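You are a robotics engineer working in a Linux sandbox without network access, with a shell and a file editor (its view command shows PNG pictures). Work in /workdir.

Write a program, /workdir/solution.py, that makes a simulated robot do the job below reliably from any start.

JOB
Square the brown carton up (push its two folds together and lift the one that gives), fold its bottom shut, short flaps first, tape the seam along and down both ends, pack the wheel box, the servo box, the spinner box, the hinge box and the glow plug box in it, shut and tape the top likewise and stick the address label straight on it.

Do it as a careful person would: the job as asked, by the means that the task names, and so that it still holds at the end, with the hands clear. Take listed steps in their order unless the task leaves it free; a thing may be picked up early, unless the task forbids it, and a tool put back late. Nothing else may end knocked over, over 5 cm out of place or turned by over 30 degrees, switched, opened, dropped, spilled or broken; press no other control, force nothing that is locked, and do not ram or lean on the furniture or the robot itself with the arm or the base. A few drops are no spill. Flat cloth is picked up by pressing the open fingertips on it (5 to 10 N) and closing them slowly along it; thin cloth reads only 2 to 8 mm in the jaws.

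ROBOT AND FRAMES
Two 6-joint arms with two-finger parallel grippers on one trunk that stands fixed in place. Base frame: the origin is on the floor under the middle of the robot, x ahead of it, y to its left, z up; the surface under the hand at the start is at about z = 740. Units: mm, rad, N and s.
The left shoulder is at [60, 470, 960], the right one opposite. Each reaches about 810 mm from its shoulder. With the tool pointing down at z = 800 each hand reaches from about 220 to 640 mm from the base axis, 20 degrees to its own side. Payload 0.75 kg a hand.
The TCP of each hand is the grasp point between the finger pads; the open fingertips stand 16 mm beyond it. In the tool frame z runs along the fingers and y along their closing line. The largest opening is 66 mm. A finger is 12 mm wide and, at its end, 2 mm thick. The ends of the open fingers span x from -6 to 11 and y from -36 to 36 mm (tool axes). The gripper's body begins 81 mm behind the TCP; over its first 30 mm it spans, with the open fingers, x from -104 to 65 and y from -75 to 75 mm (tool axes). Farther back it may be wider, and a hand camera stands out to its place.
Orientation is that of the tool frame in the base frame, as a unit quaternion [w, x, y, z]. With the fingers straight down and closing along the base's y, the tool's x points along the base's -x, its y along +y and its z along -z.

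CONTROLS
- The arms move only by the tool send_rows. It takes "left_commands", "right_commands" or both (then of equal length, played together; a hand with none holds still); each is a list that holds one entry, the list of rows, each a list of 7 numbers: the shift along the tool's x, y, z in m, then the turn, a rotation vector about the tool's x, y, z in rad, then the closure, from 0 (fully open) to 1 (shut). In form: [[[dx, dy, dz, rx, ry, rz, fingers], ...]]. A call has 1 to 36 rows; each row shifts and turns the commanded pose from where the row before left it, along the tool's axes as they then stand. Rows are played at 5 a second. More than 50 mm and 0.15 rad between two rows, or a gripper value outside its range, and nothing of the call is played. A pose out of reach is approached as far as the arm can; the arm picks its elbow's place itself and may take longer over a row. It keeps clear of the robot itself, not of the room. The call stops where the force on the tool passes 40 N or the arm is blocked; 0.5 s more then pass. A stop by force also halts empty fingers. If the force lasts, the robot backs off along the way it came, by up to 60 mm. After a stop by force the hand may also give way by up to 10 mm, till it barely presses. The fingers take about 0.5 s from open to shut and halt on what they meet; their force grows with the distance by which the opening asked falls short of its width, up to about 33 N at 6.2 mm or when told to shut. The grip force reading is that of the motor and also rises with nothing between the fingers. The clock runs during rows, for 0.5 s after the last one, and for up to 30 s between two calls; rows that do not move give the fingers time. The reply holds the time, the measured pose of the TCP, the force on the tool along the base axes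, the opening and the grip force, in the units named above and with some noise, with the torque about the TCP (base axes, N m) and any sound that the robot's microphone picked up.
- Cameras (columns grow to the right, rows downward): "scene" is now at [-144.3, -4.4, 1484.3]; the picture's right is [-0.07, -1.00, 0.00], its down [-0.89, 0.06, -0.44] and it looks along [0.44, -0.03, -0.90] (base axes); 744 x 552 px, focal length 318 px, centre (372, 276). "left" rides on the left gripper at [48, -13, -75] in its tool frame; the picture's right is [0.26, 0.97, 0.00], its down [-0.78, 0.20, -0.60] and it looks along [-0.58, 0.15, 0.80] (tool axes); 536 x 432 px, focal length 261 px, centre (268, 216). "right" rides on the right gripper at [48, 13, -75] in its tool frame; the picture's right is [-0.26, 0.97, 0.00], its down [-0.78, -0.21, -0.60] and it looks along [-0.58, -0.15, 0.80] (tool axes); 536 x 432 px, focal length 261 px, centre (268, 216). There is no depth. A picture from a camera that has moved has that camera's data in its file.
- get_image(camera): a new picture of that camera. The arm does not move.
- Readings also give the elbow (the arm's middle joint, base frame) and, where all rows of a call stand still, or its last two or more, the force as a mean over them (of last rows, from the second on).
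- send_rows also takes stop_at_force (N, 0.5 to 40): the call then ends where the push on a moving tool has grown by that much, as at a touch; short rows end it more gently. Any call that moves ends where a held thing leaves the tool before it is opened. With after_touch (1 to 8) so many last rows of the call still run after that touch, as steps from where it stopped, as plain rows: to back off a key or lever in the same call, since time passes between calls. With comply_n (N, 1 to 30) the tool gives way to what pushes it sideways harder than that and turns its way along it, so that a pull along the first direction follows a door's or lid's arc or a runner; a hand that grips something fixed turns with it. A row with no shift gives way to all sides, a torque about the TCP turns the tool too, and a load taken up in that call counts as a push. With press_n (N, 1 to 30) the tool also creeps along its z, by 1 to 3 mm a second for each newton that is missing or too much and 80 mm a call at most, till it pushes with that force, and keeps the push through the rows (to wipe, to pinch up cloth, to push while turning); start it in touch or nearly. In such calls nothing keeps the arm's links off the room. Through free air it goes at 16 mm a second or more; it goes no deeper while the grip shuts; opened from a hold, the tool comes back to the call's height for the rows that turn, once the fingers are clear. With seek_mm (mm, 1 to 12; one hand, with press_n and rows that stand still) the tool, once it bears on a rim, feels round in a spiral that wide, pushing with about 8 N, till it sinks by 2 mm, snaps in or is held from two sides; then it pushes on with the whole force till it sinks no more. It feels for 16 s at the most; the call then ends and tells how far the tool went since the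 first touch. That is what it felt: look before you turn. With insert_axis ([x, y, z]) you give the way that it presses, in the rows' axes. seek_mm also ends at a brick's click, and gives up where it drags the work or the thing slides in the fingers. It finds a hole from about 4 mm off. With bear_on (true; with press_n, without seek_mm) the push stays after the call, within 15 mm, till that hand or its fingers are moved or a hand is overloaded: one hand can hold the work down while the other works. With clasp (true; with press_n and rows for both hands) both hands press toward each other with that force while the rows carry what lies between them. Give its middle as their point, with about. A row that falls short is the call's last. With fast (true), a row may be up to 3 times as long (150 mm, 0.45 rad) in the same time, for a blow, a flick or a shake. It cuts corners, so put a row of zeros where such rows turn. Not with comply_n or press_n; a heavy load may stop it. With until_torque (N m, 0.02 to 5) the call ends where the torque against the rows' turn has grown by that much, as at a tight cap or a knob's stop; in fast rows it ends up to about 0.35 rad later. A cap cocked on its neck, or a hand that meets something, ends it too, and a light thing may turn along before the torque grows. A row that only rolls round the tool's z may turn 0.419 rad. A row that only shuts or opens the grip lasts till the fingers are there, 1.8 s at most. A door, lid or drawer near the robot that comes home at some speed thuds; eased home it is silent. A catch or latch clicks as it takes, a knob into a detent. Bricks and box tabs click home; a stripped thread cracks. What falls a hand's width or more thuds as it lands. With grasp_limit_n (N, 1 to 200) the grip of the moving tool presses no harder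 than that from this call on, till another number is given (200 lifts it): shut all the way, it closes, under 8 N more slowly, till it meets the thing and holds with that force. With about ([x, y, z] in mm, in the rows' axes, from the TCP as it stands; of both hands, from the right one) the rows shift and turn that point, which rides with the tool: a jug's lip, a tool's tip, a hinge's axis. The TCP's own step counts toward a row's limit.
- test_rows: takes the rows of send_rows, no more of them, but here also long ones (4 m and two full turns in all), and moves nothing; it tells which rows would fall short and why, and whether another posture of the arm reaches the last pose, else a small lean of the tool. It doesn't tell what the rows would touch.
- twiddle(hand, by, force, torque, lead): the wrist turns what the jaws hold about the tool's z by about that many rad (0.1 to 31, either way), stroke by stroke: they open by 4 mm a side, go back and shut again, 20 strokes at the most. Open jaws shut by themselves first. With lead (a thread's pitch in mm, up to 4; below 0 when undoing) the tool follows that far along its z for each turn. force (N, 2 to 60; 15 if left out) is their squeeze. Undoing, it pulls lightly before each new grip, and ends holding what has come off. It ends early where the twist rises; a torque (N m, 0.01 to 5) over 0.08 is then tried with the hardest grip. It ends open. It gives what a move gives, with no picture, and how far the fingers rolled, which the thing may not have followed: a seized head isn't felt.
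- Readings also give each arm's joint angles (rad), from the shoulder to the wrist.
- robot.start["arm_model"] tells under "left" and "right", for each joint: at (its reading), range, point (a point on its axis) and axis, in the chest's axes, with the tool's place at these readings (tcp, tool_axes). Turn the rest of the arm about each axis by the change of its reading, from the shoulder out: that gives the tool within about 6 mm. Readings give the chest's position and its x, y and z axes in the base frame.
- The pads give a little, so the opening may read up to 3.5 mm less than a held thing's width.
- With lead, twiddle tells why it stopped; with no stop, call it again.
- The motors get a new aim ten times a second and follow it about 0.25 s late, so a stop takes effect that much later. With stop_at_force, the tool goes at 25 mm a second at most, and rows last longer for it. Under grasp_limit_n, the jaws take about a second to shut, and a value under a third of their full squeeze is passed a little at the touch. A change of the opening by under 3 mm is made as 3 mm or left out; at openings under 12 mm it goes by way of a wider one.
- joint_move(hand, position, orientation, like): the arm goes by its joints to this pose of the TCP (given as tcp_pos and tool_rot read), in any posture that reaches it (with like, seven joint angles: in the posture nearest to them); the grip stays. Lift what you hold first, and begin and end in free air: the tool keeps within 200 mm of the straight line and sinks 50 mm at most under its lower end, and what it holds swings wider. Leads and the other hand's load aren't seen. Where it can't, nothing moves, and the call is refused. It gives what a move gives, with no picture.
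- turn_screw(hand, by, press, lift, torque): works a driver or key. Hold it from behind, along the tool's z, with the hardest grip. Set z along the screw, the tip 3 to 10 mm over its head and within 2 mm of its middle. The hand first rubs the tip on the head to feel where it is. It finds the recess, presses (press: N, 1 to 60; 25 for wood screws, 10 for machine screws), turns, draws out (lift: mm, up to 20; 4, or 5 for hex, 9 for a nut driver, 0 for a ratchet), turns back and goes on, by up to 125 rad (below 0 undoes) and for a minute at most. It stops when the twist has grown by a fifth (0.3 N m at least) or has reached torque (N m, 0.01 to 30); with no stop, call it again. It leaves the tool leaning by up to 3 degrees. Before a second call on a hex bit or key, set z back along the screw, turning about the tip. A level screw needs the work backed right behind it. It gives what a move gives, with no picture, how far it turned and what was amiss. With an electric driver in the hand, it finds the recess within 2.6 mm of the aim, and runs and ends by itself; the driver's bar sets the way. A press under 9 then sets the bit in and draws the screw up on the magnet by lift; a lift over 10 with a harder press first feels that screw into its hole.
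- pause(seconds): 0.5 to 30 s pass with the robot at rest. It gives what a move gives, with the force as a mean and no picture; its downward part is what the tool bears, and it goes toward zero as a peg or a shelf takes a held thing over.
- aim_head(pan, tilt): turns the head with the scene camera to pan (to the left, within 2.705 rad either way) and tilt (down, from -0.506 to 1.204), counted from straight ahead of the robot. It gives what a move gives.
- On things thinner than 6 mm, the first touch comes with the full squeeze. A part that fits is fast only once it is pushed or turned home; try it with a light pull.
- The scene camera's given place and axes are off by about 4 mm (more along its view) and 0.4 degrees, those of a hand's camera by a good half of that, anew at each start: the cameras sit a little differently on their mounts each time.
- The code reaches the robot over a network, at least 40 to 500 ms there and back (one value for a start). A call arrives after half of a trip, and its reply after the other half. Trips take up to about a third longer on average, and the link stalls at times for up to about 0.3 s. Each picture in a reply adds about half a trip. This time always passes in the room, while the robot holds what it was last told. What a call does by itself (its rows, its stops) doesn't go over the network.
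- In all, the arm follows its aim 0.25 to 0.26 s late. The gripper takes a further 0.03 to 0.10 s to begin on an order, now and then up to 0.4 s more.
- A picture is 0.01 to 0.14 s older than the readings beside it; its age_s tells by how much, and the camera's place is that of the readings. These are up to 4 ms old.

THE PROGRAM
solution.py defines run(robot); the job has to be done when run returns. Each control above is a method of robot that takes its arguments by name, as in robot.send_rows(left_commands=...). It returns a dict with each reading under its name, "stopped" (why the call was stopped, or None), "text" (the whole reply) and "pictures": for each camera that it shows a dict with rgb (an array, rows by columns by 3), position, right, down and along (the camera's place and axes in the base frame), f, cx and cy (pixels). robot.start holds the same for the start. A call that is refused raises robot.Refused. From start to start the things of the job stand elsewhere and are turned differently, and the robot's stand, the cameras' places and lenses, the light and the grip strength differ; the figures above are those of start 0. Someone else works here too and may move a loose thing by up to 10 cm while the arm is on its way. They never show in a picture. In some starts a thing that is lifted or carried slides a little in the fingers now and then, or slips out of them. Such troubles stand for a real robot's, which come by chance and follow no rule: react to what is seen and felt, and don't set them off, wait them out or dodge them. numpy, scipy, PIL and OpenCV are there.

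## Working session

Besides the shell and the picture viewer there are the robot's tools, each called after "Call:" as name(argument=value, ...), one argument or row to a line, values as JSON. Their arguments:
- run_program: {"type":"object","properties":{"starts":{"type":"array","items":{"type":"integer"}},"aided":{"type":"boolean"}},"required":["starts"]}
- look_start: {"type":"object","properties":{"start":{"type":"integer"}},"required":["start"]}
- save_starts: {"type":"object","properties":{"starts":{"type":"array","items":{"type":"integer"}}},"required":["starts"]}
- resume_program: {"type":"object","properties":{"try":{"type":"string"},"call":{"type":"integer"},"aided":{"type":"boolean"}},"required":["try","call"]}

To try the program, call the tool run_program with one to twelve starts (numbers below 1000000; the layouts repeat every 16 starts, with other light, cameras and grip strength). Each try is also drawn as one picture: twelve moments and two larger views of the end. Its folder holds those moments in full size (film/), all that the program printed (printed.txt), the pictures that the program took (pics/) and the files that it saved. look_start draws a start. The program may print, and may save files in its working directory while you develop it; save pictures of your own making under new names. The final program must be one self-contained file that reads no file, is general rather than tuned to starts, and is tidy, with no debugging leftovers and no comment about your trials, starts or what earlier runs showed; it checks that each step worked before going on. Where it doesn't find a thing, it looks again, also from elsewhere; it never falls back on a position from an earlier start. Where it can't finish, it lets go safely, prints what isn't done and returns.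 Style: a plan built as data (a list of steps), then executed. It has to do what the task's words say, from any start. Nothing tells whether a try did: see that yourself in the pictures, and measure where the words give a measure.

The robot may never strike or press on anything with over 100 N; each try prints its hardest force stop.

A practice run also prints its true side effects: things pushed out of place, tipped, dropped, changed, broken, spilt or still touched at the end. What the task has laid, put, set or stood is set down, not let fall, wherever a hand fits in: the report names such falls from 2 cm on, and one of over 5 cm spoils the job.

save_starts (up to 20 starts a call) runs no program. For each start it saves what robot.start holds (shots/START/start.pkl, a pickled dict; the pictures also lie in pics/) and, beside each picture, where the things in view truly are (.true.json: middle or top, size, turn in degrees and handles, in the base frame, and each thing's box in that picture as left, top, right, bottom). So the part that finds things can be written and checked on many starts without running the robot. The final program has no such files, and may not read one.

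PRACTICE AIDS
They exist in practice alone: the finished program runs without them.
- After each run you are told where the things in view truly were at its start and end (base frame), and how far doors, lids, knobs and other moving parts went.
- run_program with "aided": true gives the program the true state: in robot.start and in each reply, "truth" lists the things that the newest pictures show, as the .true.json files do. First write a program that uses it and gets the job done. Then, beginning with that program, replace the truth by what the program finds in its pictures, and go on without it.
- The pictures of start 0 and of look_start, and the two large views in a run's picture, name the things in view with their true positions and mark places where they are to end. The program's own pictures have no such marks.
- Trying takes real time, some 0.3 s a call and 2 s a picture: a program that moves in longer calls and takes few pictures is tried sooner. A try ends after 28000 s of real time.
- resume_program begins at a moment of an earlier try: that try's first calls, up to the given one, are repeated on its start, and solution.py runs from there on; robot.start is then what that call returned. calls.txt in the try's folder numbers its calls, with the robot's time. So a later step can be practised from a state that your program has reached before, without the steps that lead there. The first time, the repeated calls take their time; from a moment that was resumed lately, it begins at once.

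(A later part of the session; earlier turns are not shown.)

```bash
cd /workdir && cat src/50_carton.py
```

```text
# ---------------------------------------------------------------- squaring the carton up

TIP = vec(2.5, 0, 17)  # the middle of the shut fingertips in the tool frame
PUSH = 30  # the force reading in N at which the folds are pressed together hard enough

# The angle at the left fold, how far the tips press in (inf: by the whole push), the share of the sideways shift, speed.
OPENING = [(2, -8, 0, 40), (2, -8, 0, 40), (2, np.inf, 0, 25), (2, np.inf, 0, 25), (17, np.inf, 0, 40),
           (17, np.inf, 0, 40), (25, 9, 0, 80), (35, 5, 0.15, 80), (45, 3, 0.35, 80), (60, 2, 0.7, 80), (75, 2, 1, 80), (90, 2, 1, 80)]
# Card springs back, so it is then bent on past square by raising the left fold about the bottom right one.
OVERBENDING = [0, 10, 20, 30, 40, 46]


def opening_keys(carton):
    start = deg(carton.corner)
    return OPENING if start < 8 else [(start, -8, 0, 40), (start, 6, 0, 30)] + [k for k in OPENING if k[0] > start + 5]


@motion(BOTH, 0, shared=choices(offset=(0, -18, 18, -34, 34)), facing=(1, -1), skew=(0, -15, 15))
def push_on_the_folds(cell, arm, offset, skew, facing, level=0, deepest=12):
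    """The shut hands feel for the bench beside the folds, push the folds together, raise the right one and bend the
    carton on. The level corrects a hand's height; deepest is how far the tips press in."""
    carton = cell.carton
    frame = carton.base @ pose((0, (WIDTH * np.cos(carton.corner) - LENGTH) / 2, 0))
    shift = np.clip(apply(frame, LENGTH / 2 * Y)[1] - max(-85, cell.mat[1, 3] - 70), -50, 110)

    def tip(left, right):
        y, z, tilt = left if arm is cell.left else right
        along = rot_z(rad(skew)) @ vec(0, arm.sign * np.sin(rad(tilt)), -np.cos(rad(tilt)))
        return frame @ tool_at(vec(offset, y, z + level), tool_axes(along, x=facing * heading(rad(skew))),
                               TIP + 2 * arm.sign * facing * Y)

    def opened(angle, press, share):
        press = min(press, deepest)
        fold = vec(-share * shift - WIDTH * np.cos(rad(angle)), CARD + WIDTH * np.sin(rad(angle)))
        push = press * unit(vec(LENGTH - share * shift, CARD) - fold) + (0, 2 * (angle < 20))
        return tip((LENGTH - share * shift - press, np.interp(angle, (17, 30, 45), (1.5, 5, 9)),
                    np.interp(angle, (60, 90), (31, 43))), (*(fold + push), np.interp(angle, (45, 90), (40, 55))))

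    def bent(angle, out=0, up=0):
        return tip((LENGTH * np.cos(rad(angle)) + 1.5 + out - shift, LENGTH * np.sin(rad(angle)) + 17.5 + up,
                    np.interp(angle, (0, 20), (45, 60))), (-1.5 - out - shift, WIDTH + 4.5 + 0.6 * up, 60))

    side, rise = -WIDTH * np.cos(carton.corner) - 12, WIDTH * np.sin(carton.corner)
    heights = ((60, 60), (-4, -4), (7, 16)) if carton.corner < rad(8) else [(z, z + rise) for z in (60, 7, 7)]
    run = [tip((LENGTH + 12, left, 31), (side, right, 40)) for left, right in heights]
    run += [opened(*key[:3]) for key in opening_keys(carton)]
    run += [bent(angle) for angle in OVERBENDING + OVERBENDING[-2:0:-1]]
    return run + [bent(2, 3, -4), bent(0, 20, 6), bent(0, 50, 46)]


def square_up(cell):
    def revise(**changes):
        for arm, way in ways.items():
            option = {**way.option, **{name: values[arm] for name, values in changes.items()}}
            ways[arm] = way._replace(option=option, run=push_on_the_folds.make(cell, arm, **option))

    ways, first = cell.approach(push_on_the_folds), 2
    speeds = [0, 60, 60] + [key[3] for key in opening_keys(cell.carton)] + [50, 50, 50, 70, 70, 70]
    cell.move(legs(ways, 1, 2), speed=60, dwell=2)
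    if cell.carton.corner < rad(8):
        tips = {arm: apply(arm.at, TIP + 2 * arm.sign * way.option['facing'] * Y) for arm, way in ways.items()}
        revise(level={arm: np.clip(tip[2] - BENCH - 2.2, -6, 8) for arm, tip in tips.items()})
        deepest, missing = 0, 12
        while missing > 3 and deepest < 20:
            deepest += missing / 3
            revise(deepest=dict.fromkeys(ways, deepest))
            cell.move(legs(ways, first, 6), speed=speeds[first:6], dwell=1)
            first, missing = 5, PUSH + 3 * cell.attempt - max(norm(arm.force) for arm in ways)
    cell.move(legs(ways, first, len(speeds)), speed=speeds[first:])
    middle = np.mean([apply(way.run[-2], TIP) for way in ways.values()], 0)
    middle -= ways[cell.left].option['offset'] * cell.carton.base[:3, 0]
    cell.carton = Carton('lying', (*middle[:2], cell.carton.plan[2]), rad(86))
    cell.wait(16)
    cell.move(legs(ways, len(speeds)), speed=85)


def is_squared(cell):
    return cell.see_carton(*(cell.carton.but(corner=corner) for corner in (1.1, 0.7, 0.35, FLAT))).corner > rad(78)


@motion('right', 0, facing=(1, -1), tilt=(0, -12), turn=(0, 90))
def nudge_of_the_flat_carton(cell, _, offset, travel, facing, tilt, turn):
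    axes = tool_axes(np.tan(rad(tilt)) * Y - Z, x=facing * heading(rad(turn)))
    edge = -(LENGTH + WIDTH) / 2 - 2 - 7 * bool(turn)
    return [cell.carton.base @ tool_at(vec(offset, edge + y, z), axes, TIP)
            for y, z in ((-12, 70), (-12, 4), (travel, 4), (travel - 10, 70))]


def nudged(carton, offset, travel):
    """The flat carton after a push on its right edge, some way from the middle."""
    share = travel / (offset ** 2 + 120 ** 2)
    return carton.but(plan=plan_of(carton.base @ pose(120 ** 2 * share * Y, rot_z(offset * share))))


def needed_nudge(cell):
    """The push that gives both hands room at the flat carton's folds, or None if they have it."""
    def cost(nudge):
        supposed = cell.supposing(boxes={}, carton=nudged(cell.carton, **nudge))
        return supposed.weigh(push_on_the_folds)[0] + nudge['travel'] / 15 + 40 * max(0, -supposed.carton.plan[2] - 0.05)

    if cell.carton.corner > FLAT or cost({'offset': 0, 'travel': 0}) < 22:
        return None
    return min((nudge for _, nudge in choices(offset=(-90, -45, 0), travel=(40, 70, 100))), key=cost)


def nudge_carton(cell, nudge):
    ways = cell.approach(nudge_of_the_flat_carton, **nudge)
    cell.move(legs(ways, 1, 2), speed=80)
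    cell.settle(cell.right)
    cell.move(legs(ways, 2), speed=[50, 120])
    cell.carton = nudged(cell.carton, **nudge)
    cell.park()
    cell.see_carton()


# ---------------------------------------------------------------- moving the carton

@motion('right', 44, tilt=(15, 25, 35), lag=(10, 17), swerve=(20, 10, 30), facing=(1, -1))
def lift_by_the_flap(cell, _, tilt, lag, swerve, facing):
    """The hand pinches the upper flap at the lying carton's mouth and tips it up about its far lower edge."""
    carton, place = cell.carton, cell.taping_place
    side = WIDTH / 2 * heading(carton.corner)
    edge, pinch = side + vec(0, CARD, -126), -side + vec(10, -CARD / 2, 110)
    first, last = apply(carton.frame, edge), apply(carton.but(stance='bottom up', plan=place).frame, edge)
    last -= 24 * heading(place[2] - rad(105))  # the flap bends and slides in the fingers, and lets the carton run ahead
    room = cell.mat[0, 3] + LEAFLET_FOOT - first[0]

    def raised(angle, lift):
        share = ramp(angle, np.interp(room, (20, 70), (8, 28)), 85)
        yaw = rot_z(carton.plan[2] + share * (place[2] - PI / 2 - carton.plan[2]))
        held = tool_at(first + share * (last - first) + lift * Z, yaw @ rot_y(rad(angle)) @ LYING, edge)
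        hand = yaw @ rot_y(rad(np.clip(angle, tilt, 90 - lag)))
        return pose(apply(held, pinch), hand @ tool_axes(heading(rad(swerve)), y=facing * Z))

    grasp, end = raised(0, 0), raised(90, 0)
    return ([shifted(grasp, -50 * grasp[:3, 2]), grasp] + [raised(angle, 10) for angle in range(15, 91, 15)]
            + [end, shifted(end, -45 * end[:3, 2])])


def stand_up(cell):
    if cell.carton.stance != 'lying':
        return shift_carton(cell, cell.taping_place)
    arm, ways = cell.right, cell.approach(lift_by_the_flap)
    cell.move(legs(ways, 1, 2), speed=80)
    cell.pinch('flap', {arm: 6}, 5)
    cell.move(legs(ways, 2, -1), speed=[150] * 6 + [50])
    cell.carton = cell.carton.but(stance='bottom up', plan=cell.taping_place, flaps=(0, 0, 0, 0))
    cell.grip({arm: 36})
    cell.move(legs(ways, -1))


def stands_at(cell, place):
    return norm(cell.carton.plan[:2] - place[:2]) < 22 and abs(wrap(cell.carton.plan[2] - place[2])) < rad(9)


def is_stood_up(cell):
    fallen = cell.carton.but(stance='lying', plan=cell.carton.plan - (0, 0, PI / 2))
    return cell.see_carton(*[fallen] * (cell.carton.stance != 'lying')).stance != 'lying' and stands_at(cell, cell.taping_place)


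@motion(BOTH, 40, facing=(1, -1), lean=(0, 15, -15, 30, -30))
def carry_by_the_flaps(cell, arm, place, facing, lean):
    """Both hands pinch the upright short flaps and slide the carton to a place."""
    def pinch(frame, up=0):
        axes = rot_z(cell.carton.corner - PI / 2) @ tool_axes(-Z - np.tan(rad(lean)) * Y, y=facing * X)
        return frame @ pose((-arm.sign * (LENGTH + CARD) / 2, 0, 108 + up), axes)

    first, last = cell.carton.frame, cell.carton.but(plan=place).frame
    return ([pinch(first, 55), pinch(first)] + [pinch(blend(first, last, k / 4), 4) for k in range(5)]
            + [pinch(last), pinch(last, 55)])


def shift_carton(cell, place):
    ways = cell.approach(carry_by_the_flaps, place=place)
    cell.move(legs(ways, 1, 2), speed=100)
    cell.pinch('flaps', dict.fromkeys(cell.arms, 6), 5)
    cell.move(legs(ways, 2, -1), speed=80)
    cell.carton = cell.carton.but(plan=place)
    cell.grip(dict.fromkeys(cell.arms, 30))
    cell.move(legs(ways, -1))


def bring_to_taping(cell):
    shift_carton(cell, cell.taping_place)


def is_at_taping(cell):
    cell.see_carton()
    return stands_at(cell, cell.taping_place)


# The share of the way, the roll, the height of the grip, the hands' tilt, how far they press, the speed.
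TURNING = [(0, 0, 152, 33, -45, 0), (0, 0, 108, 33, -8, 100), (0, 0, 108, 33, 10, 30), (0, 0, 108, 33, 10, 30),
           (0.1, 0, 170, 25, 10, 100), (0.2, 20, 200, 20, 10, 100), (0.3, 50, 205, 12, 10, 120),
           (0.4, 90, 205, 0, 10, 120), (0.5, 130, 205, -12, 10, 120), (0.7, 160, 200, -22, 10, 120),
           (0.9, 180, 160, -28, 10, 120), (1, 180, 108, -33, 10, 100), (1, 180, 80, -33, 10, 40),
           (1, 180, 80, -33, -12, 30)]
DIAGONAL = np.arctan2(WIDTH / 2 + CARD, LENGTH / 2 + CARD)


@motion(BOTH, FULL_OPENING, shared=choices(direction=(1, -1)), steeper=(0, 6, 12))
def roll_over(cell, arm, direction, steeper):
    """Open fingers take two opposite corners between them, and roll the carton over about that diagonal."""
    first, last = cell.carton.plan - (0, 0, DIAGONAL), cell.packing_place + (0, 0, DIAGONAL)
    out, run = -arm.sign * X, []
    for share, roll, height, tilt, press, _ in TURNING:
        frame = on_bench(*(first + share * (last - first))) @ pose(height * Z, rot_x(direction * rad(roll)))
        axes = tool_axes(-Z * np.tan(rad(tilt + steeper * (share == 0))) - out, x=Z)
        run.append(frame @ tool_at((107.4 - press) * out - arm.sign * 12.4 * Y, axes,
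                                   TIP + np.interp(tilt, (-10, 10), (-8.5, 8.5)) * X))
    return run + [shifted(run[-1], -70 * run[-1][:3, 2])]


def turn_over(cell):
    if cell.carton.stance == 'upright':
        return shift_carton(cell, cell.packing_place)
    cell.move(legs(cell.approach(roll_over), 1), speed=[key[5] for key in TURNING[1:]] + [80])
    cell.carton = Carton('upright', cell.packing_place, PI - cell.carton.corner)


def is_upright(cell):
    unturned = Carton('bottom up', cell.taping_place, flaps=[PI / 2] * 4)
    return cell.see_carton(unturned).stance == 'upright' and stands_at(cell, cell.packing_place)


# ---------------------------------------------------------------- the flaps

SHORT, LONG = [1, 3], [0, 2]

# The flap's angle, the fingertip's distance from its crease and from its middle, the hand's outward tilt and width.
SHORT_FOLD = [(0, 60, 8, 15, 30), (20, 60, 8, 15, 30), (40, 60, 8, 16, 30), (60, 60, 10, 20, 30), (75, 58, 14, 22, 30),
              (90, 56, 18, 22, 22), (110, 55, 25, 17, 14), (130, 55, 25, 13, 14), (145, 55, 25, 8, 14),
              (160, 55, 25, 3, 14), (172, 55, 25, 0, 14)]


def on_flap(out, angle, radius, off=0):
    """A point off a flap's outer face in the carton's frame, given the side it is on and its fold in degrees."""
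    hinge = out * (LENGTH / 2, WIDTH / 2, 0) + (SHORT_HINGE if out[0] else LONG_HINGE) * Z
    c, s = np.cos(rad(angle)), np.sin(rad(angle))
    return hinge + radius * (c * Z - s * out) + (CARD + off) * (c * out + s * Z)


def leading_edge(tilt, angle, facing):
    """The edge of the fingertips that meets a flap which is folded by an angle, with the hand tilted outward."""
    return TIP + 8.5 * facing * np.interp(tilt + angle, (80, 100), (1, -1)) * X


def with_flaps(carton, which, angle):
    flaps = carton.flaps.copy()
    flaps[which] = rad(angle)
    return carton.but(flaps=flaps)


@motion(BOTH, 30, side=(1, -1), lean=(22, 29))
def short_fold(cell, arm, deepest, side, lean):
    """The fingers go astride a short flap and push it with the outer one's pad, for on their slippery ends the open
    carton would shear away. They take it so far down that it springs back no higher than level."""
    out, start = -arm.sign * X, max(0, deg(cell.carton.flaps[SHORT].min()))

    def pad(angle, radius, aside, tilt, width, off=0):
        axes = tool_axes(np.tan(rad(lean)) * side * Y - Z - np.tan(rad(tilt)) * out, x=-side * Y)
        point = on_flap(out, np.clip(angle, start, deepest), radius, off) + aside * side * Y
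        return cell.carton.frame @ tool_at(point, axes, TIP + (8.5, width / 2 * np.sign(axes[:, 1] @ out), 0))

    folding = [pad(*key) for key in SHORT_FOLD]
    astride = pad(*SHORT_FOLD[0], off=11)
    return [shifted(astride, 45 * Z), astride] + folding + folding[-2:4:-1] + [shifted(folding[5], 70 * Z)]


def fold_short_flaps(cell, deepest, hold):
    ways, count = cell.approach(short_fold, deepest=deepest), 2 + len(SHORT_FOLD)
    widths = [short_fold.width] + [key[4] for key in SHORT_FOLD]
    cell.move(legs(ways, 1, count), speed=[90] + [55] * 9 + [40] * 2, widths=dict.fromkeys(ways, widths))
    cell.wait(hold)
    cell.carton = with_flaps(cell.carton, SHORT, 92)
    cell.move(legs(ways, count), speed=90)


def short_flaps_are_in(cell, *_):
    return cell.see_carton(*(with_flaps(cell.carton, SHORT, angle) for angle in (50, 5))).flaps[SHORT].min() > rad(75)


@motion(BOTH, 0, facing=(1, -1), tilt=(3, 10, 18), lean=(0, -10, -20))
def long_fold(cell, arm, facing, tilt, lean):
    out = arm.sign * Y
    start = min(deg(cell.carton.flaps[0 if arm is cell.right else 2]), 30)
    keys = [(start, 100, 30), (start, 62, 20)]
    keys += [(start + share * (60 - start), 60 - 8 * share, 0) for share in (0, 0.25, 0.5, 0.75, 1)]
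    keys += [(80, 48, 0), (97, 48, 0), (45, 55, 15), (20, 100, 25)]
    tilt, lean = (40 - tilt, lean) if arm is cell.right else (22 - tilt / 2, 45 + lean)
    axes = tool_axes(-Z - np.tan(rad(tilt)) * out - np.tan(rad(lean)) * X, x=-facing * out)
    return [cell.carton.frame @ tool_at(on_flap(out, *key), axes, leading_edge(tilt, key[0], facing)) for key in keys]


def fold_long_flaps(cell):
    ways = cell.approach(long_fold)
    cell.move(legs(ways, 1, -2), speed=[100, 60] + [50] * 4 + [40] * 2, dwell=8)
    cell.carton = with_flaps(cell.carton, LONG, 46)
    cell.move(legs(ways, -2), speed=[80, 120])


def long_flaps_are_in(cell):
    return cell.see_carton().flaps[LONG].min() > rad(30)


@motion(BOTH, 0, lean=(28, 22, 34, 40))
def push_outward(cell, arm, lean):
    out = -arm.sign * Y
    keys = [(0, 115, 22), (0, 58, 22), (0, 58, 4), (20, 58, 3), (40, 58, 2), (60, 58, 0), (80, 58, 0), (95, 58, 0),
            (95, 58, 0), (95, 58, 0), (70, 58, 0), (45, 62, 10), (15, 125, 10)]
    return [cell.carton.frame @ tool_at(
        on_flap(out, -angle, radius, -CARD - off),
        tool_axes(arm.sign * np.tan(rad(lean)) * X - Z - np.interp(angle, (60, 120), (0.16, 0)) * out, x=arm.sign * X),
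        TIP) for angle, radius, off in keys]


def spread_long_flaps(cell):
    """Bends the long flaps outward, to make room for a hand in the carton."""
    cell.move(legs(cell.approach(push_outward), 1), speed=[80] * 6 + [40] * 3 + [100] * 3)
    cell.carton = with_flaps(cell.carton, LONG, -50)


def long_flaps_are_out(cell):
    return cell.see_carton(with_flaps(cell.carton, LONG, -10)).flaps[LONG].max() < rad(-36)
```

```bash
cd /workdir && cat src/70_boxes.py src/80_label.py; cat tools/gunv.py; cat dev/x4.py dev/x8.py; ls tools dev; cat tools/build.py
```

```text
# ---------------------------------------------------------------- the boxes

# Where each box goes: along the seam, and on which side of it. The tall ones stay clear of the short flaps' sweep.
SLOTS = {'wheel box': (64, 1), 'servo box': (3, 1), 'spinner box': (8, -1), 'hinge box': (-62, 1),
         'glow plug box': (-62, -1)}


def across(lie, quarter):
    return lie[1 - quarter % 2]


def box_grasp(lie, quarter=0, pitch=17, skew=0, roll=0):
    """The tool's pose in a box's frame: turned by some quarters, pitched about the closing line, and askew."""
    lowest = 3.5 + 8.5 * np.sin(rad(pitch)) + (across(lie, quarter) / 2 + 10) * np.sin(rad(abs(roll)))
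    height = max(lie[2] - 20, lowest)
    ahead = 10 if lie[0] > 80 else (lie[2] - height) / 2 * np.tan(rad(pitch - 17))
    axes = rot_z(rad(skew)) @ rot_x(rad(roll)) @ tool_axes((-np.sin(rad(pitch)), 0, -np.cos(rad(pitch))), x=X)
    return pose(axes=rot_z(quarter * PI / 2)) @ tool_at(vec(-ahead, 0, height), axes, TIP)


@motion('left', 60, quarter=(0, 2))
def grasp_of_a_box(cell, _, name, **grasp):
    """From where the hand looks at a box, where it grasps it, and the box lifted over its neighbours."""
    frame, lie = cell.boxes[name]
    if across(lie, grasp['quarter']) + 7 * bool(grasp.get('skew')) > 59:
        return []
    at = frame @ box_grasp(lie, **grasp)
    return [shifted(at, -85 * at[:3, 2]), shifted(at, -40 * at[:3, 2]), at, shifted(at, 50 * Z)]


@motion('left', 60, quarter=(0, 2, 1, 3), pitch=(17, 30, 40), skew=(0, 18, -18), roll=(0, 14, -14))
def carrying_aside(cell, arm, name, spot, quarter, pitch, skew, roll):
    lie = cell.boxes[name][1]
    run = grasp_of_a_box.make(cell, arm, name, quarter=quarter, pitch=pitch, skew=skew, roll=roll)
    down = spot @ shifted(box_grasp(lie, quarter, pitch), np.sin(rad(abs(roll))) * across(lie, quarter) / 2 * Z)
    return run and run + [shifted(down, 50 * Z), down, shifted(down, -70 * down[:3, 2])]


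def over_the_slot(carton, name):
    along, side = SLOTS[name]
    return carton.base @ pose((0.3 * along, 15, 222), tool_axes(-Z, x=-side * Y))


@motion('left', 50, ('carton', 'bench'))
def lowering_into_the_carton(cell, _, name, lie):
    """Near the carton's ends the box goes down aslant, so that the hand passes the short flaps."""
    along, side = SLOTS[name]
    base, lean = cell.carton.base, np.sign(along) * rad(15) * (abs(along) > 30)
    slot = base @ pose((along, side * (21 if lie[0] > 80 else 35), 7 if lean else 5), rot_z(-side * PI / 2))
    slot = turned(slot, -lean * base[:3, 1], apply(base, (along - np.sign(along) * lie[1] / 2, 0, 7)))
    down = slot @ box_grasp(lie)
    up = Z - np.tan(lean) * base[:3, 0]
    return [over_the_slot(cell.carton, name), shifted(down, 85 * up), shifted(down, 40 * up), down]


def at_box(cell, action, name):
    """A motion as it applies to one box."""
    return action._replace(width=cell.boxes[name][1][1] + 16, touched=(name,))


def can_be_taken(cell, name, frame, options=grasp_of_a_box.options):
    """Whether a box that lies there can be taken beside the open carton: as packing needs it, or by other grasps."""
    packing = Carton('upright', cell.packing_place, flaps=rad([-50, 0, -50, 0]))
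    supposed = cell.supposing(boxes={**cell.boxes, name: (frame, cell.boxes[name][1])},
                              carton=cell.carton if cell.carton.stance == 'upright' else packing)
    return supposed.weigh(at_box(cell, grasp_of_a_box, name)._replace(options=options), name=name)[0] < 13


def pick_box(cell, action, name):
    """Grasps a box in the best way of a motion that begins with its grasp. Returns that way."""
    arm = cell.left

    def box_stays():
        before, lie = cell.boxes[name]
        found = cell.box_in(cell.look(arm), name, (before, (130, 130)))
        if found and np.array_equal(found[1], lie):
            cell.boxes[name] = found
        else:
            cell.see_box(name)
        frame, now = cell.boxes[name]
        turn = wrap(plan_of(frame)[2] - plan_of(before)[2], PI)
        cell.boxes[name] = on_bench(*frame[:2, 3], plan_of(before)[2] + turn), now
        return norm(frame[:2, 3] - before[:2, 3]) < 14 and abs(turn) < 0.2 and np.array_equal(now, lie)

    way = cell.approach(at_box(cell, action, name), box_stays, name=name)[arm]
    width = across(cell.boxes[name][1], way.option['quarter'])
    cell.move({arm: way.run[1]}, widths={arm: width + 20})
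    cell.settle(arm)
    cell.move({arm: way.run[2]}, speed=60, dwell=1)
    cell.pinch(name, {arm: width - 2}, 5)
    frame, lie = cell.boxes[name]
    arm.hold(name, inverse(frame) @ way.run[2], [(0, 0, lie[2] / 2, norm(lie[:2]) / 2)],
             [shifted(way.run[2], 120 * Z), way.run[3], way.run[2], way.run[0]])
    return way


def set_down(cell):
    """Opens the left hand's fingers a little. Returns whether its box was still between them."""
    arm = cell.left
    held = arm.width > arm.girth - 6
    cell.grip({arm: arm.girth + 9})
    arm.hold(None)
    return held


def room_needed(cell, carton):
    """Balls (centres, radii) that cover where the carton will stand, and where the left hand goes to square it up."""
    taping, packing = on_bench(*cell.taping_place), on_bench(*cell.packing_place)
    centres = np.vstack([apply(taping, [(0, 0, 20)]), apply(packing, grid((-55, 0, 55), (-20, 20), 20))])
    radii = vec(160, *[105] * 6)
    if carton.stance == 'lying':
        track = cell.supposing(boxes={}, carton=carton).choose(push_on_the_folds)[cell.left].track
        hand, sizes = cell.left.balls(track, 0)
        edge = apply(carton.base, grid(np.linspace(-110, 110, 9), [(LENGTH + WIDTH) / 2 - 15], 10))
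        centres, radii = np.vstack([centres, edge, *hand]), np.r_[radii, [28] * 9, np.tile(sizes + 8, len(hand))]
    return centres, radii


def keeps_out(lie, frame, room):
    return (box_distance(*block(lie * (-0.5, -0.5, 0), lie * (0.5, 0.5, 1), frame), room[0]) > room[1]).all()


def may_stay(cell, name, room):
    frame, lie = cell.boxes[name]
    return keeps_out(lie, frame, room) and can_be_taken(cell, name, frame, carrying_aside.options)


def free_spots(cell, name, room, count=5):
    """The nearest frames to which a box can be moved."""
    (frame, lie), shoulder = cell.boxes[name], cell.left.shoulder
    places = apply(cell.mat, grid(np.arange(FRONT_EDGE + 45, 160, 22), np.arange(LEFT_EDGE - 45, 200, -22), 10))
    reach = norm((places - shoulder)[:, :2], axis=1)
    gaps = np.min([box_distance(*box, places) for box in cell.obstacles('bench', name).values()], axis=0)
    usable = (reach > 230) & (reach < 540) & (gaps > lie[1] / 2 + 30) & (gaps > lie[0] / 2 + 12)
    effort = norm(places - frame[:3, 3], axis=1) + 3 * np.maximum(0, lie[0] / 2 + 40 - gaps)
    spots = []
    for place in places[usable][np.argsort(effort[usable])]:
        spot = on_bench(*place[:2], plan_of(frame)[2] + yaw_of(place - shoulder) - yaw_of(frame[:3, 3] - shoulder))
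        if (all(gap(spot, other)[0] > 40 for other in spots) and keeps_out(lie, shifted(spot, -12 * Y), room)
                and can_be_taken(cell, name, shifted(spot, -12 * Y))):
            spots.append(spot)
        if len(spots) == count:
            break
    return spots


def move_aside(cell, name, room):
    arm = cell.left
    way = pick_box(cell, carrying_aside._replace(shared=choices(spot=free_spots(cell, name, room))), name)
    cell.move({arm: way.run[3]}, speed=100)
    cell.make_sure_of(arm)
    cell.move({arm: way.run[4:6]}, speed=[150, 60], dwell=1)
    held = set_down(cell)
    cell.move({arm: way.run[6]})
    if not held:
        raise Trouble(f'the {name} has slipped out of the fingers')
    cell.boxes[name] = way.option['spot'], cell.boxes[name][1]


def make_room(cell):
    """Moves aside the boxes that are in the way of the carton or would be out of reach behind it, and the flat carton
    if a hand has no room beside it."""
    nudge = needed_nudge(cell)
    room = room_needed(cell, nudged(cell.carton, **nudge) if nudge else cell.carton)
    for name in sorted(cell.boxes, key=lambda name: cell.boxes[name][0][1, 3]):
        if not may_stay(cell, name, room):
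            move_aside(cell, name, room)
    if nudge:
        nudge_carton(cell, nudge)


def has_room(cell):
    cell.park()
    view = cell.look()
    for name in cell.boxes:
        cell.see_box(name, view)
    if needed_nudge(cell):
        return False
    centres, radii = room_needed(cell, cell.carton)
    return all(may_stay(cell, name, (centres, radii - 8)) for name in cell.boxes)


def pack(cell, name):
    arm = cell.left
    cell.park(cell.right)
    if not arm.held:
        if not can_be_taken(cell, name, cell.boxes[name][0]):
            move_aside(cell, name, room_needed(cell, cell.carton))
        pick_box(cell, grasp_of_a_box, name)
        cell.move({arm: arm.way_back[0]})
        cell.make_sure_of(arm)
    cell.see_carton()
    way = cell.approach(lowering_into_the_carton, name=name, lie=cell.boxes[name][1])[arm]
    cell.make_sure_of(arm)
    cell.move({arm: way.run[1:]}, speed=[150, 120, 50], dwell=1)
    if set_down(cell):
        del cell.boxes[name]
    cell.move({arm: way.run[2::-1]})


def is_packed(cell, name):
    """Whether the fingers have set the box down in the carton, or the hand's camera sees it there.
    If not, it is found again on the bench."""
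    arm = cell.left
    if name in cell.boxes and not arm.held:
        looking = cell.visit({arm: [over_the_slot(cell.carton, name)]}, {arm: FULL_OPENING})
        if looking and lies_inside(cell.look(arm), name, cell.carton):
            del cell.boxes[name]
        else:
            cell.see_box(name)
    return name not in cell.boxes
# ---------------------------------------------------------------- the label

PINCHED_AT = vec(-40, 0, 0)  # in the label's frame
# The fingertips' way from there, ahead and up. The label droops, so the hand draws back as it lays it down.
PEELING = [(-42, 12), (0, 3), (-12, 6), (-25, 30), (-25, 110)]
LAYING = [(16, 80), (16, 52), (9, 40), (4, 25), (0, 8)]
LEAVING = [(0, 12), (-32, 13), (-70, 40), (-70, 90)]
DABS = (47, 28, 9, -9, -28, -47)


def label_place(carton, side):
    """Where the label goes: on one long flap, along the seam."""
    return carton.frame @ pose((0, 34 * side, LONG_HINGE + CARD))


def label_route(frame, grasp, keys):
    return [frame @ shifted(grasp, (ahead, 0, up)) for ahead, up in keys]


def label_grasp(facing, tilt, swerve, **_):
    return tool_at(PINCHED_AT, rot_y(rad(tilt)) @ tool_axes(heading(rad(swerve)), y=facing * Z), TIP)


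@motion('right', 24, ('label', 'carton'), side=(1, -1), facing=(1, -1), tilt=(20, 28, 36), swerve=(0, -15, 15, 30))
def work_with_the_label(cell, _, **option):
    """The hand pinches the label's free end, peels it off its feeder, lays it on the carton and draws away."""
    peeling = label_route(cell.label, label_grasp(**option), PEELING)
    laying = label_route(label_place(cell.carton, option['side']), label_grasp(**option), LAYING + LEAVING)
    return peeling + [blend(peeling[-1], laying[0], k / 4) for k in (1, 2, 3)] + laying


def take_label(cell):
    arm = cell.right

    def label_stays():
        before, seen = cell.label, find_label(cell.look(), (cell.label, (110, 110)))
        cell.label = before if seen is None else seen
        return gap(before, cell.label)[0] < 12

    cell.park()
    cell.see_carton()
    cell.see_label()
    way = cell.approach(work_with_the_label, label_stays)[arm]
    cell.settle(arm)
    cell.move({arm: way.run[1]}, speed=60, dwell=1)
    cell.grip({arm: 0})
    cell.move({arm: way.run[2:9]}, speed=[30, 50, 100] + [150] * 4)
    arm.hold('label', label_grasp(**way.option), np.c_[grid((-30, 0, 30), (-20, 20), -20), [20] * 6], way.run[4::-1])


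def drooping(x, y, yaw, *bends):
    """The white part of a label that hangs from the fingers as three stiff strips, having slid in them a little."""
    frame, strips = pose(PINCHED_AT, rot_y(bends[0])) @ pose((x, y, 0), rot_z(yaw)) @ pose(-17 * X), []
    for length, bend in zip((38, 38, 23.5), (0, *bends[1:])):
        frame = frame @ pose(axes=rot_y(bend))
        strips.append(apply(frame, cuboid((0, -38, 0), (length, 38, 0))))
        frame = frame @ pose(38 * X)
    return np.array(strips)


def holds_label(cell):
    """Whether the head sees the label in the fingers; notes how it sits there."""
    arm = cell.right
    if not arm.held:
        return False
    view, frame, tilt = cell.look(), arm.at @ inverse(arm.grasp), np.arccos(abs(arm.grasp[2, 1]))
    (x, y, yaw, *_), support = fit([(view, whitish(view))], lambda values: apply(frame, drooping(*values)),
                                   (0, 0, 0, tilt, 0.25, 0.1), (5, 8, 0.15, 0.02, 0.1, 0.1), (12, 8, 4, 3))
    log('   held', x, y, deg(yaw), support)
    if support < 0.4:
        arm.hold(None)
        return False
    arm.grasp = turned(shifted(arm.grasp, (-x, -y, 0)), -yaw * Z, PINCHED_AT)
    return True


@motion('right', 0, side=(1, -1))
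def laying_of_the_label(cell, arm, side):
    return label_route(label_place(cell.carton, side), arm.grasp, LAYING + LEAVING)


@motion('left', 44, ('carton', 'other arm'), tilt=(42, 34, 50), facing=(1, -1))
def pressing_on(cell, _, side, tilt, facing):
    """Dabs all along the label; rubbing would drag the carton."""
    axes = tool_axes(-Z - np.tan(rad(tilt)) * X, y=facing * Y)
    keys = [(95, 80), (60, 35)] + [(x, z) for x in DABS for z in (14, -11, -11, -11, 14)] + [(-40, 70)]
    return [label_place(cell.carton, side) @ tool_at(vec(x, 0, z), axes, TIP - 8.5 * facing * X) for x, z in keys]


def stick_label(cell):
    """The right hand lays the label down and lets go once the left one presses on it."""
    left, right = cell.arms
    if not right.held:
        raise Trouble('no hand holds the label')
    laying = cell.approach(laying_of_the_label)[right]
    pressing = cell.choose(pressing_on, side=laying.option['side'])
    cell.swing(pressing, {left: pressing_on.width})
    cell.settle(right)
    cell.move({right: laying.run[1:len(LAYING)]}, speed=40)
    cell.move(legs(pressing, 1, 15), speed=70)
    cell.move({right: laying.run[len(LAYING):]}, speed=[20, 30, 100, 100], widths={right: 8})
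    right.hold(None)
    cell.label_on_top = label_place(cell.carton, laying.option['side'])
    cell.move(legs(pressing, 15), speed=70)


def label_is_on(cell):
    """Whether the label lies flat, straight and wholly on the carton's top."""
    if cell.label_on_top is None:
        return False
    cell.park()
    top, view = cell.see_carton().frame @ pose((LONG_HINGE + CARD) * Z), cell.look()
    (x, y, yaw), support = fit([(view, whitish(view))], lambda p: apply(top @ pose((*p[:2], 0), rot_z(p[2])), LABEL_WHITE),
                               plan_of(inverse(top) @ cell.label_on_top), (15, 15, 0.1), (12, 8, 4, 3))
    log('   on', x, y, deg(yaw), support)
    return support > 0.7 and abs(yaw) < rad(6) and abs(x) < LENGTH / 2 - LABEL_HALF[0] and abs(y) < 44
exec(open('/workdir/tools/vw.py').read())
import json,glob
def true_gun(g,F):
    h,c=vec(*g['handles'][0]),vec(*g['centre']); d=unit(c-h); Yc=F[:3,1]; z=unit(Yc-d*(d@Yc)); y=np.cross(z,d); a=np.arctan2(18.5,95.5)
    gx,gy=np.cos(a)*d-np.sin(a)*y,np.sin(a)*d+np.cos(a)*y
    return pose((c-95.5*gx-18.5*gy+h)/2,np.column_stack([gx,gy,z]))
def draw(v,shapes,S,col=(0,255,0),im=None):
    if im is None: im=cv2.resize(v.rgb.astype('u1')[:,:,::-1],None,fx=S,fy=S,interpolation=cv2.INTER_CUBIC)
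    for sh in shapes:
        for p in v.project(sh): cv2.polylines(im,[cv2.convexHull(np.int32(p*S))],True,col,1)
    return im
def raw(path,c,arm):
    j=json.load(open(path+'.json')); j['rgb']=cv2.imread(path+'.png')[:,:,::-1]
    v=View(j,arm)
    if not arm: v.pose=v.placed(c.head_errors)
    return v.balance(c.greys[arm.side if arm else 'scene'])
def peek(cell,arm,eye,target):
    eye,target=apply(cell.carton.frame,eye),apply(cell.carton.frame,target); az=yaw_of(target-eye)
    try:
        if cell.visit({arm:[cell.camera_at(arm,eye,target,az+r) for r in(0,PI,.5,-.5,2.5,-2.5,1.5,-1.5)]},{arm:66}): cell.look(arm)
        else: log('no peek',eye)
        cell.park(arm)
    except Trouble: pass
def experiment(cell,number):
    if not steps(cell,number,LAST) or LAST<99: return
    peek(cell,cell.left,(290,-20,110),(110,0,10)); peek(cell,cell.right,(-260,70,130),(-110,0,10))
def true_roller(cell):
    cell.look(); T=cell.robot.truth; g=T.get('blue tape gun'); F=inverse(cell.carton.frame)
    if not g or not g.get('handles'): return 'no truth'
    h,c=apply(F,g['handles'][0]),apply(F,g['centre']); d=unit(c-h); z=unit(Y-d*(d@Y)); y=np.cross(z,d); a=np.arctan2(18.5,95.5)
    gx,gy=np.cos(a)*d-np.sin(a)*y,np.sin(a)*d+np.cos(a)*y
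    roller=c+(237-95.5)*gx+(-32-18.5)*gy
    w=T.get('brown carton inside') or {}; k=T.get('brown carton') or {}
    return f"true {roller.round()} lean {deg(np.arctan2(-gx[0],-gx[2])):.0f} cart {k.get('centre')} {k.get('tilt')} bbf {T.get('brown carton back bottom flap',{}).get('now')}"
def experiment(cell,number):
    VERB[0]=0
    left, right = cell.arms
    def roll(keys, speed=35, lift=0):
      for key in keys:
        cell.move({right: [shifted(gun, lift * Z) @ right.grasp for gun in strip(cell.carton, [key])]}, speed)
        read=apply(inverse(cell.carton.frame)@right.at@inverse(right.grasp),ROLLER)
        log('  key',key,'read',read.round(),true_roller(cell),'F',(cell.carton.frame[:3,:3].T@right.force).round(),'w',right.width)
    holding = cell.approach(hold_on_both_flaps)
    cell.move(legs(holding, 1), speed=50)
    cell.carton = with_flaps(cell.carton, LONG, 90)
    cell.move({right: gun_ready(cell.carton) @ right.grasp})
    roll(UP_THE_END[:1], 120)
    cell.settle(right)
    roll([(-138,-11,0),(-122,-11,0),(-104,-11,0),(-104,5,0),(-104,20,0),(-104,36,0),(-104,52,0),(-104,62,0),(-104,72,0),(-104,82,0),(-100,60,0),(-100,51,0),(-90,51,5),(-75,51,10),(-50,51,15)])
dev:
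base0.py
cal2v.py
cal_start2.py
core.py
e10.py
e11.py
e12.py
e13.py
e14.py
e15.py
e16.py
e17.py
e18.py
e19.py
e2.py
e20.py
e21.py
e22.py
e23.py
e24.py
e25.py
e26.py
e27.py
e28.py
e29.py
e3.py
e30.py
e4.py
e5.py
e6.py
e7.py
e8.py
e9.py
harness.py
lib1.py
lib2.py
old
r1.py
r2.py
r3.py
r4.py
x1.py
x2.py
x3.py
x4.py
x5.py
x6.py
x8.py
x9.py

tools:
brief
build.py
cal.py
cal2.py
dry.py
dryall
dump.py
ed.py
fric.py
geo.py
gunin.py
gunv.py
kp.py
last
lay.py
mont.py
off.py
plot.py
rect.py
scan.py
show
st.py
surv.py
t1.py
t2.py
t3.py
views.py
vw.py
# build.py [last=N] [exp=dev/x.py] [runs/X/state_NN.pkl] -> solution.py = src + harness (+ experiment, + embedded state)
# build.py final -> solution.py = src/*.py
import os,json,sys,glob,base64,zlib,ast,pickletools
s='\n\n'.join(open(f).read() for f in sorted(glob.glob('/workdir/src/*.py')))
A=sys.argv[1:]; opt=dict(a.split('=') for a in A if '=' in a); st=[a for a in A if a.endswith('.pkl')]
if 'final' not in A:
    s+=open('/workdir/dev/harness.py').read()+(open(opt['exp']).read() if 'exp' in opt else '')+'\nLAST=%s\n'%opt.get('last',99)
    blobs=[]
    for f in st:   # several states: the one whose camera matches robot.start is used
        raw=open(f,'rb').read(); d=os.path.dirname(f); n=next(a for o,a,p in pickletools.genops(raw) if o.name.startswith('BININT'))
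        key={c:json.load(open(g[0]))['f'] for c in('scene','left','right') for g in [glob.glob(f'/workdir/runs/*_{d.split("_")[-1]}/pics/000_{c}.json')] if g}
        blobs.append((key,base64.b64encode(zlib.compress(raw)).decode())); print(os.path.basename(d),'call',n)
    s+='STATE=%r\n'%blobs
ast.parse(s); open(opt.get('out','/workdir/solution.py'),'w').write(s)
```

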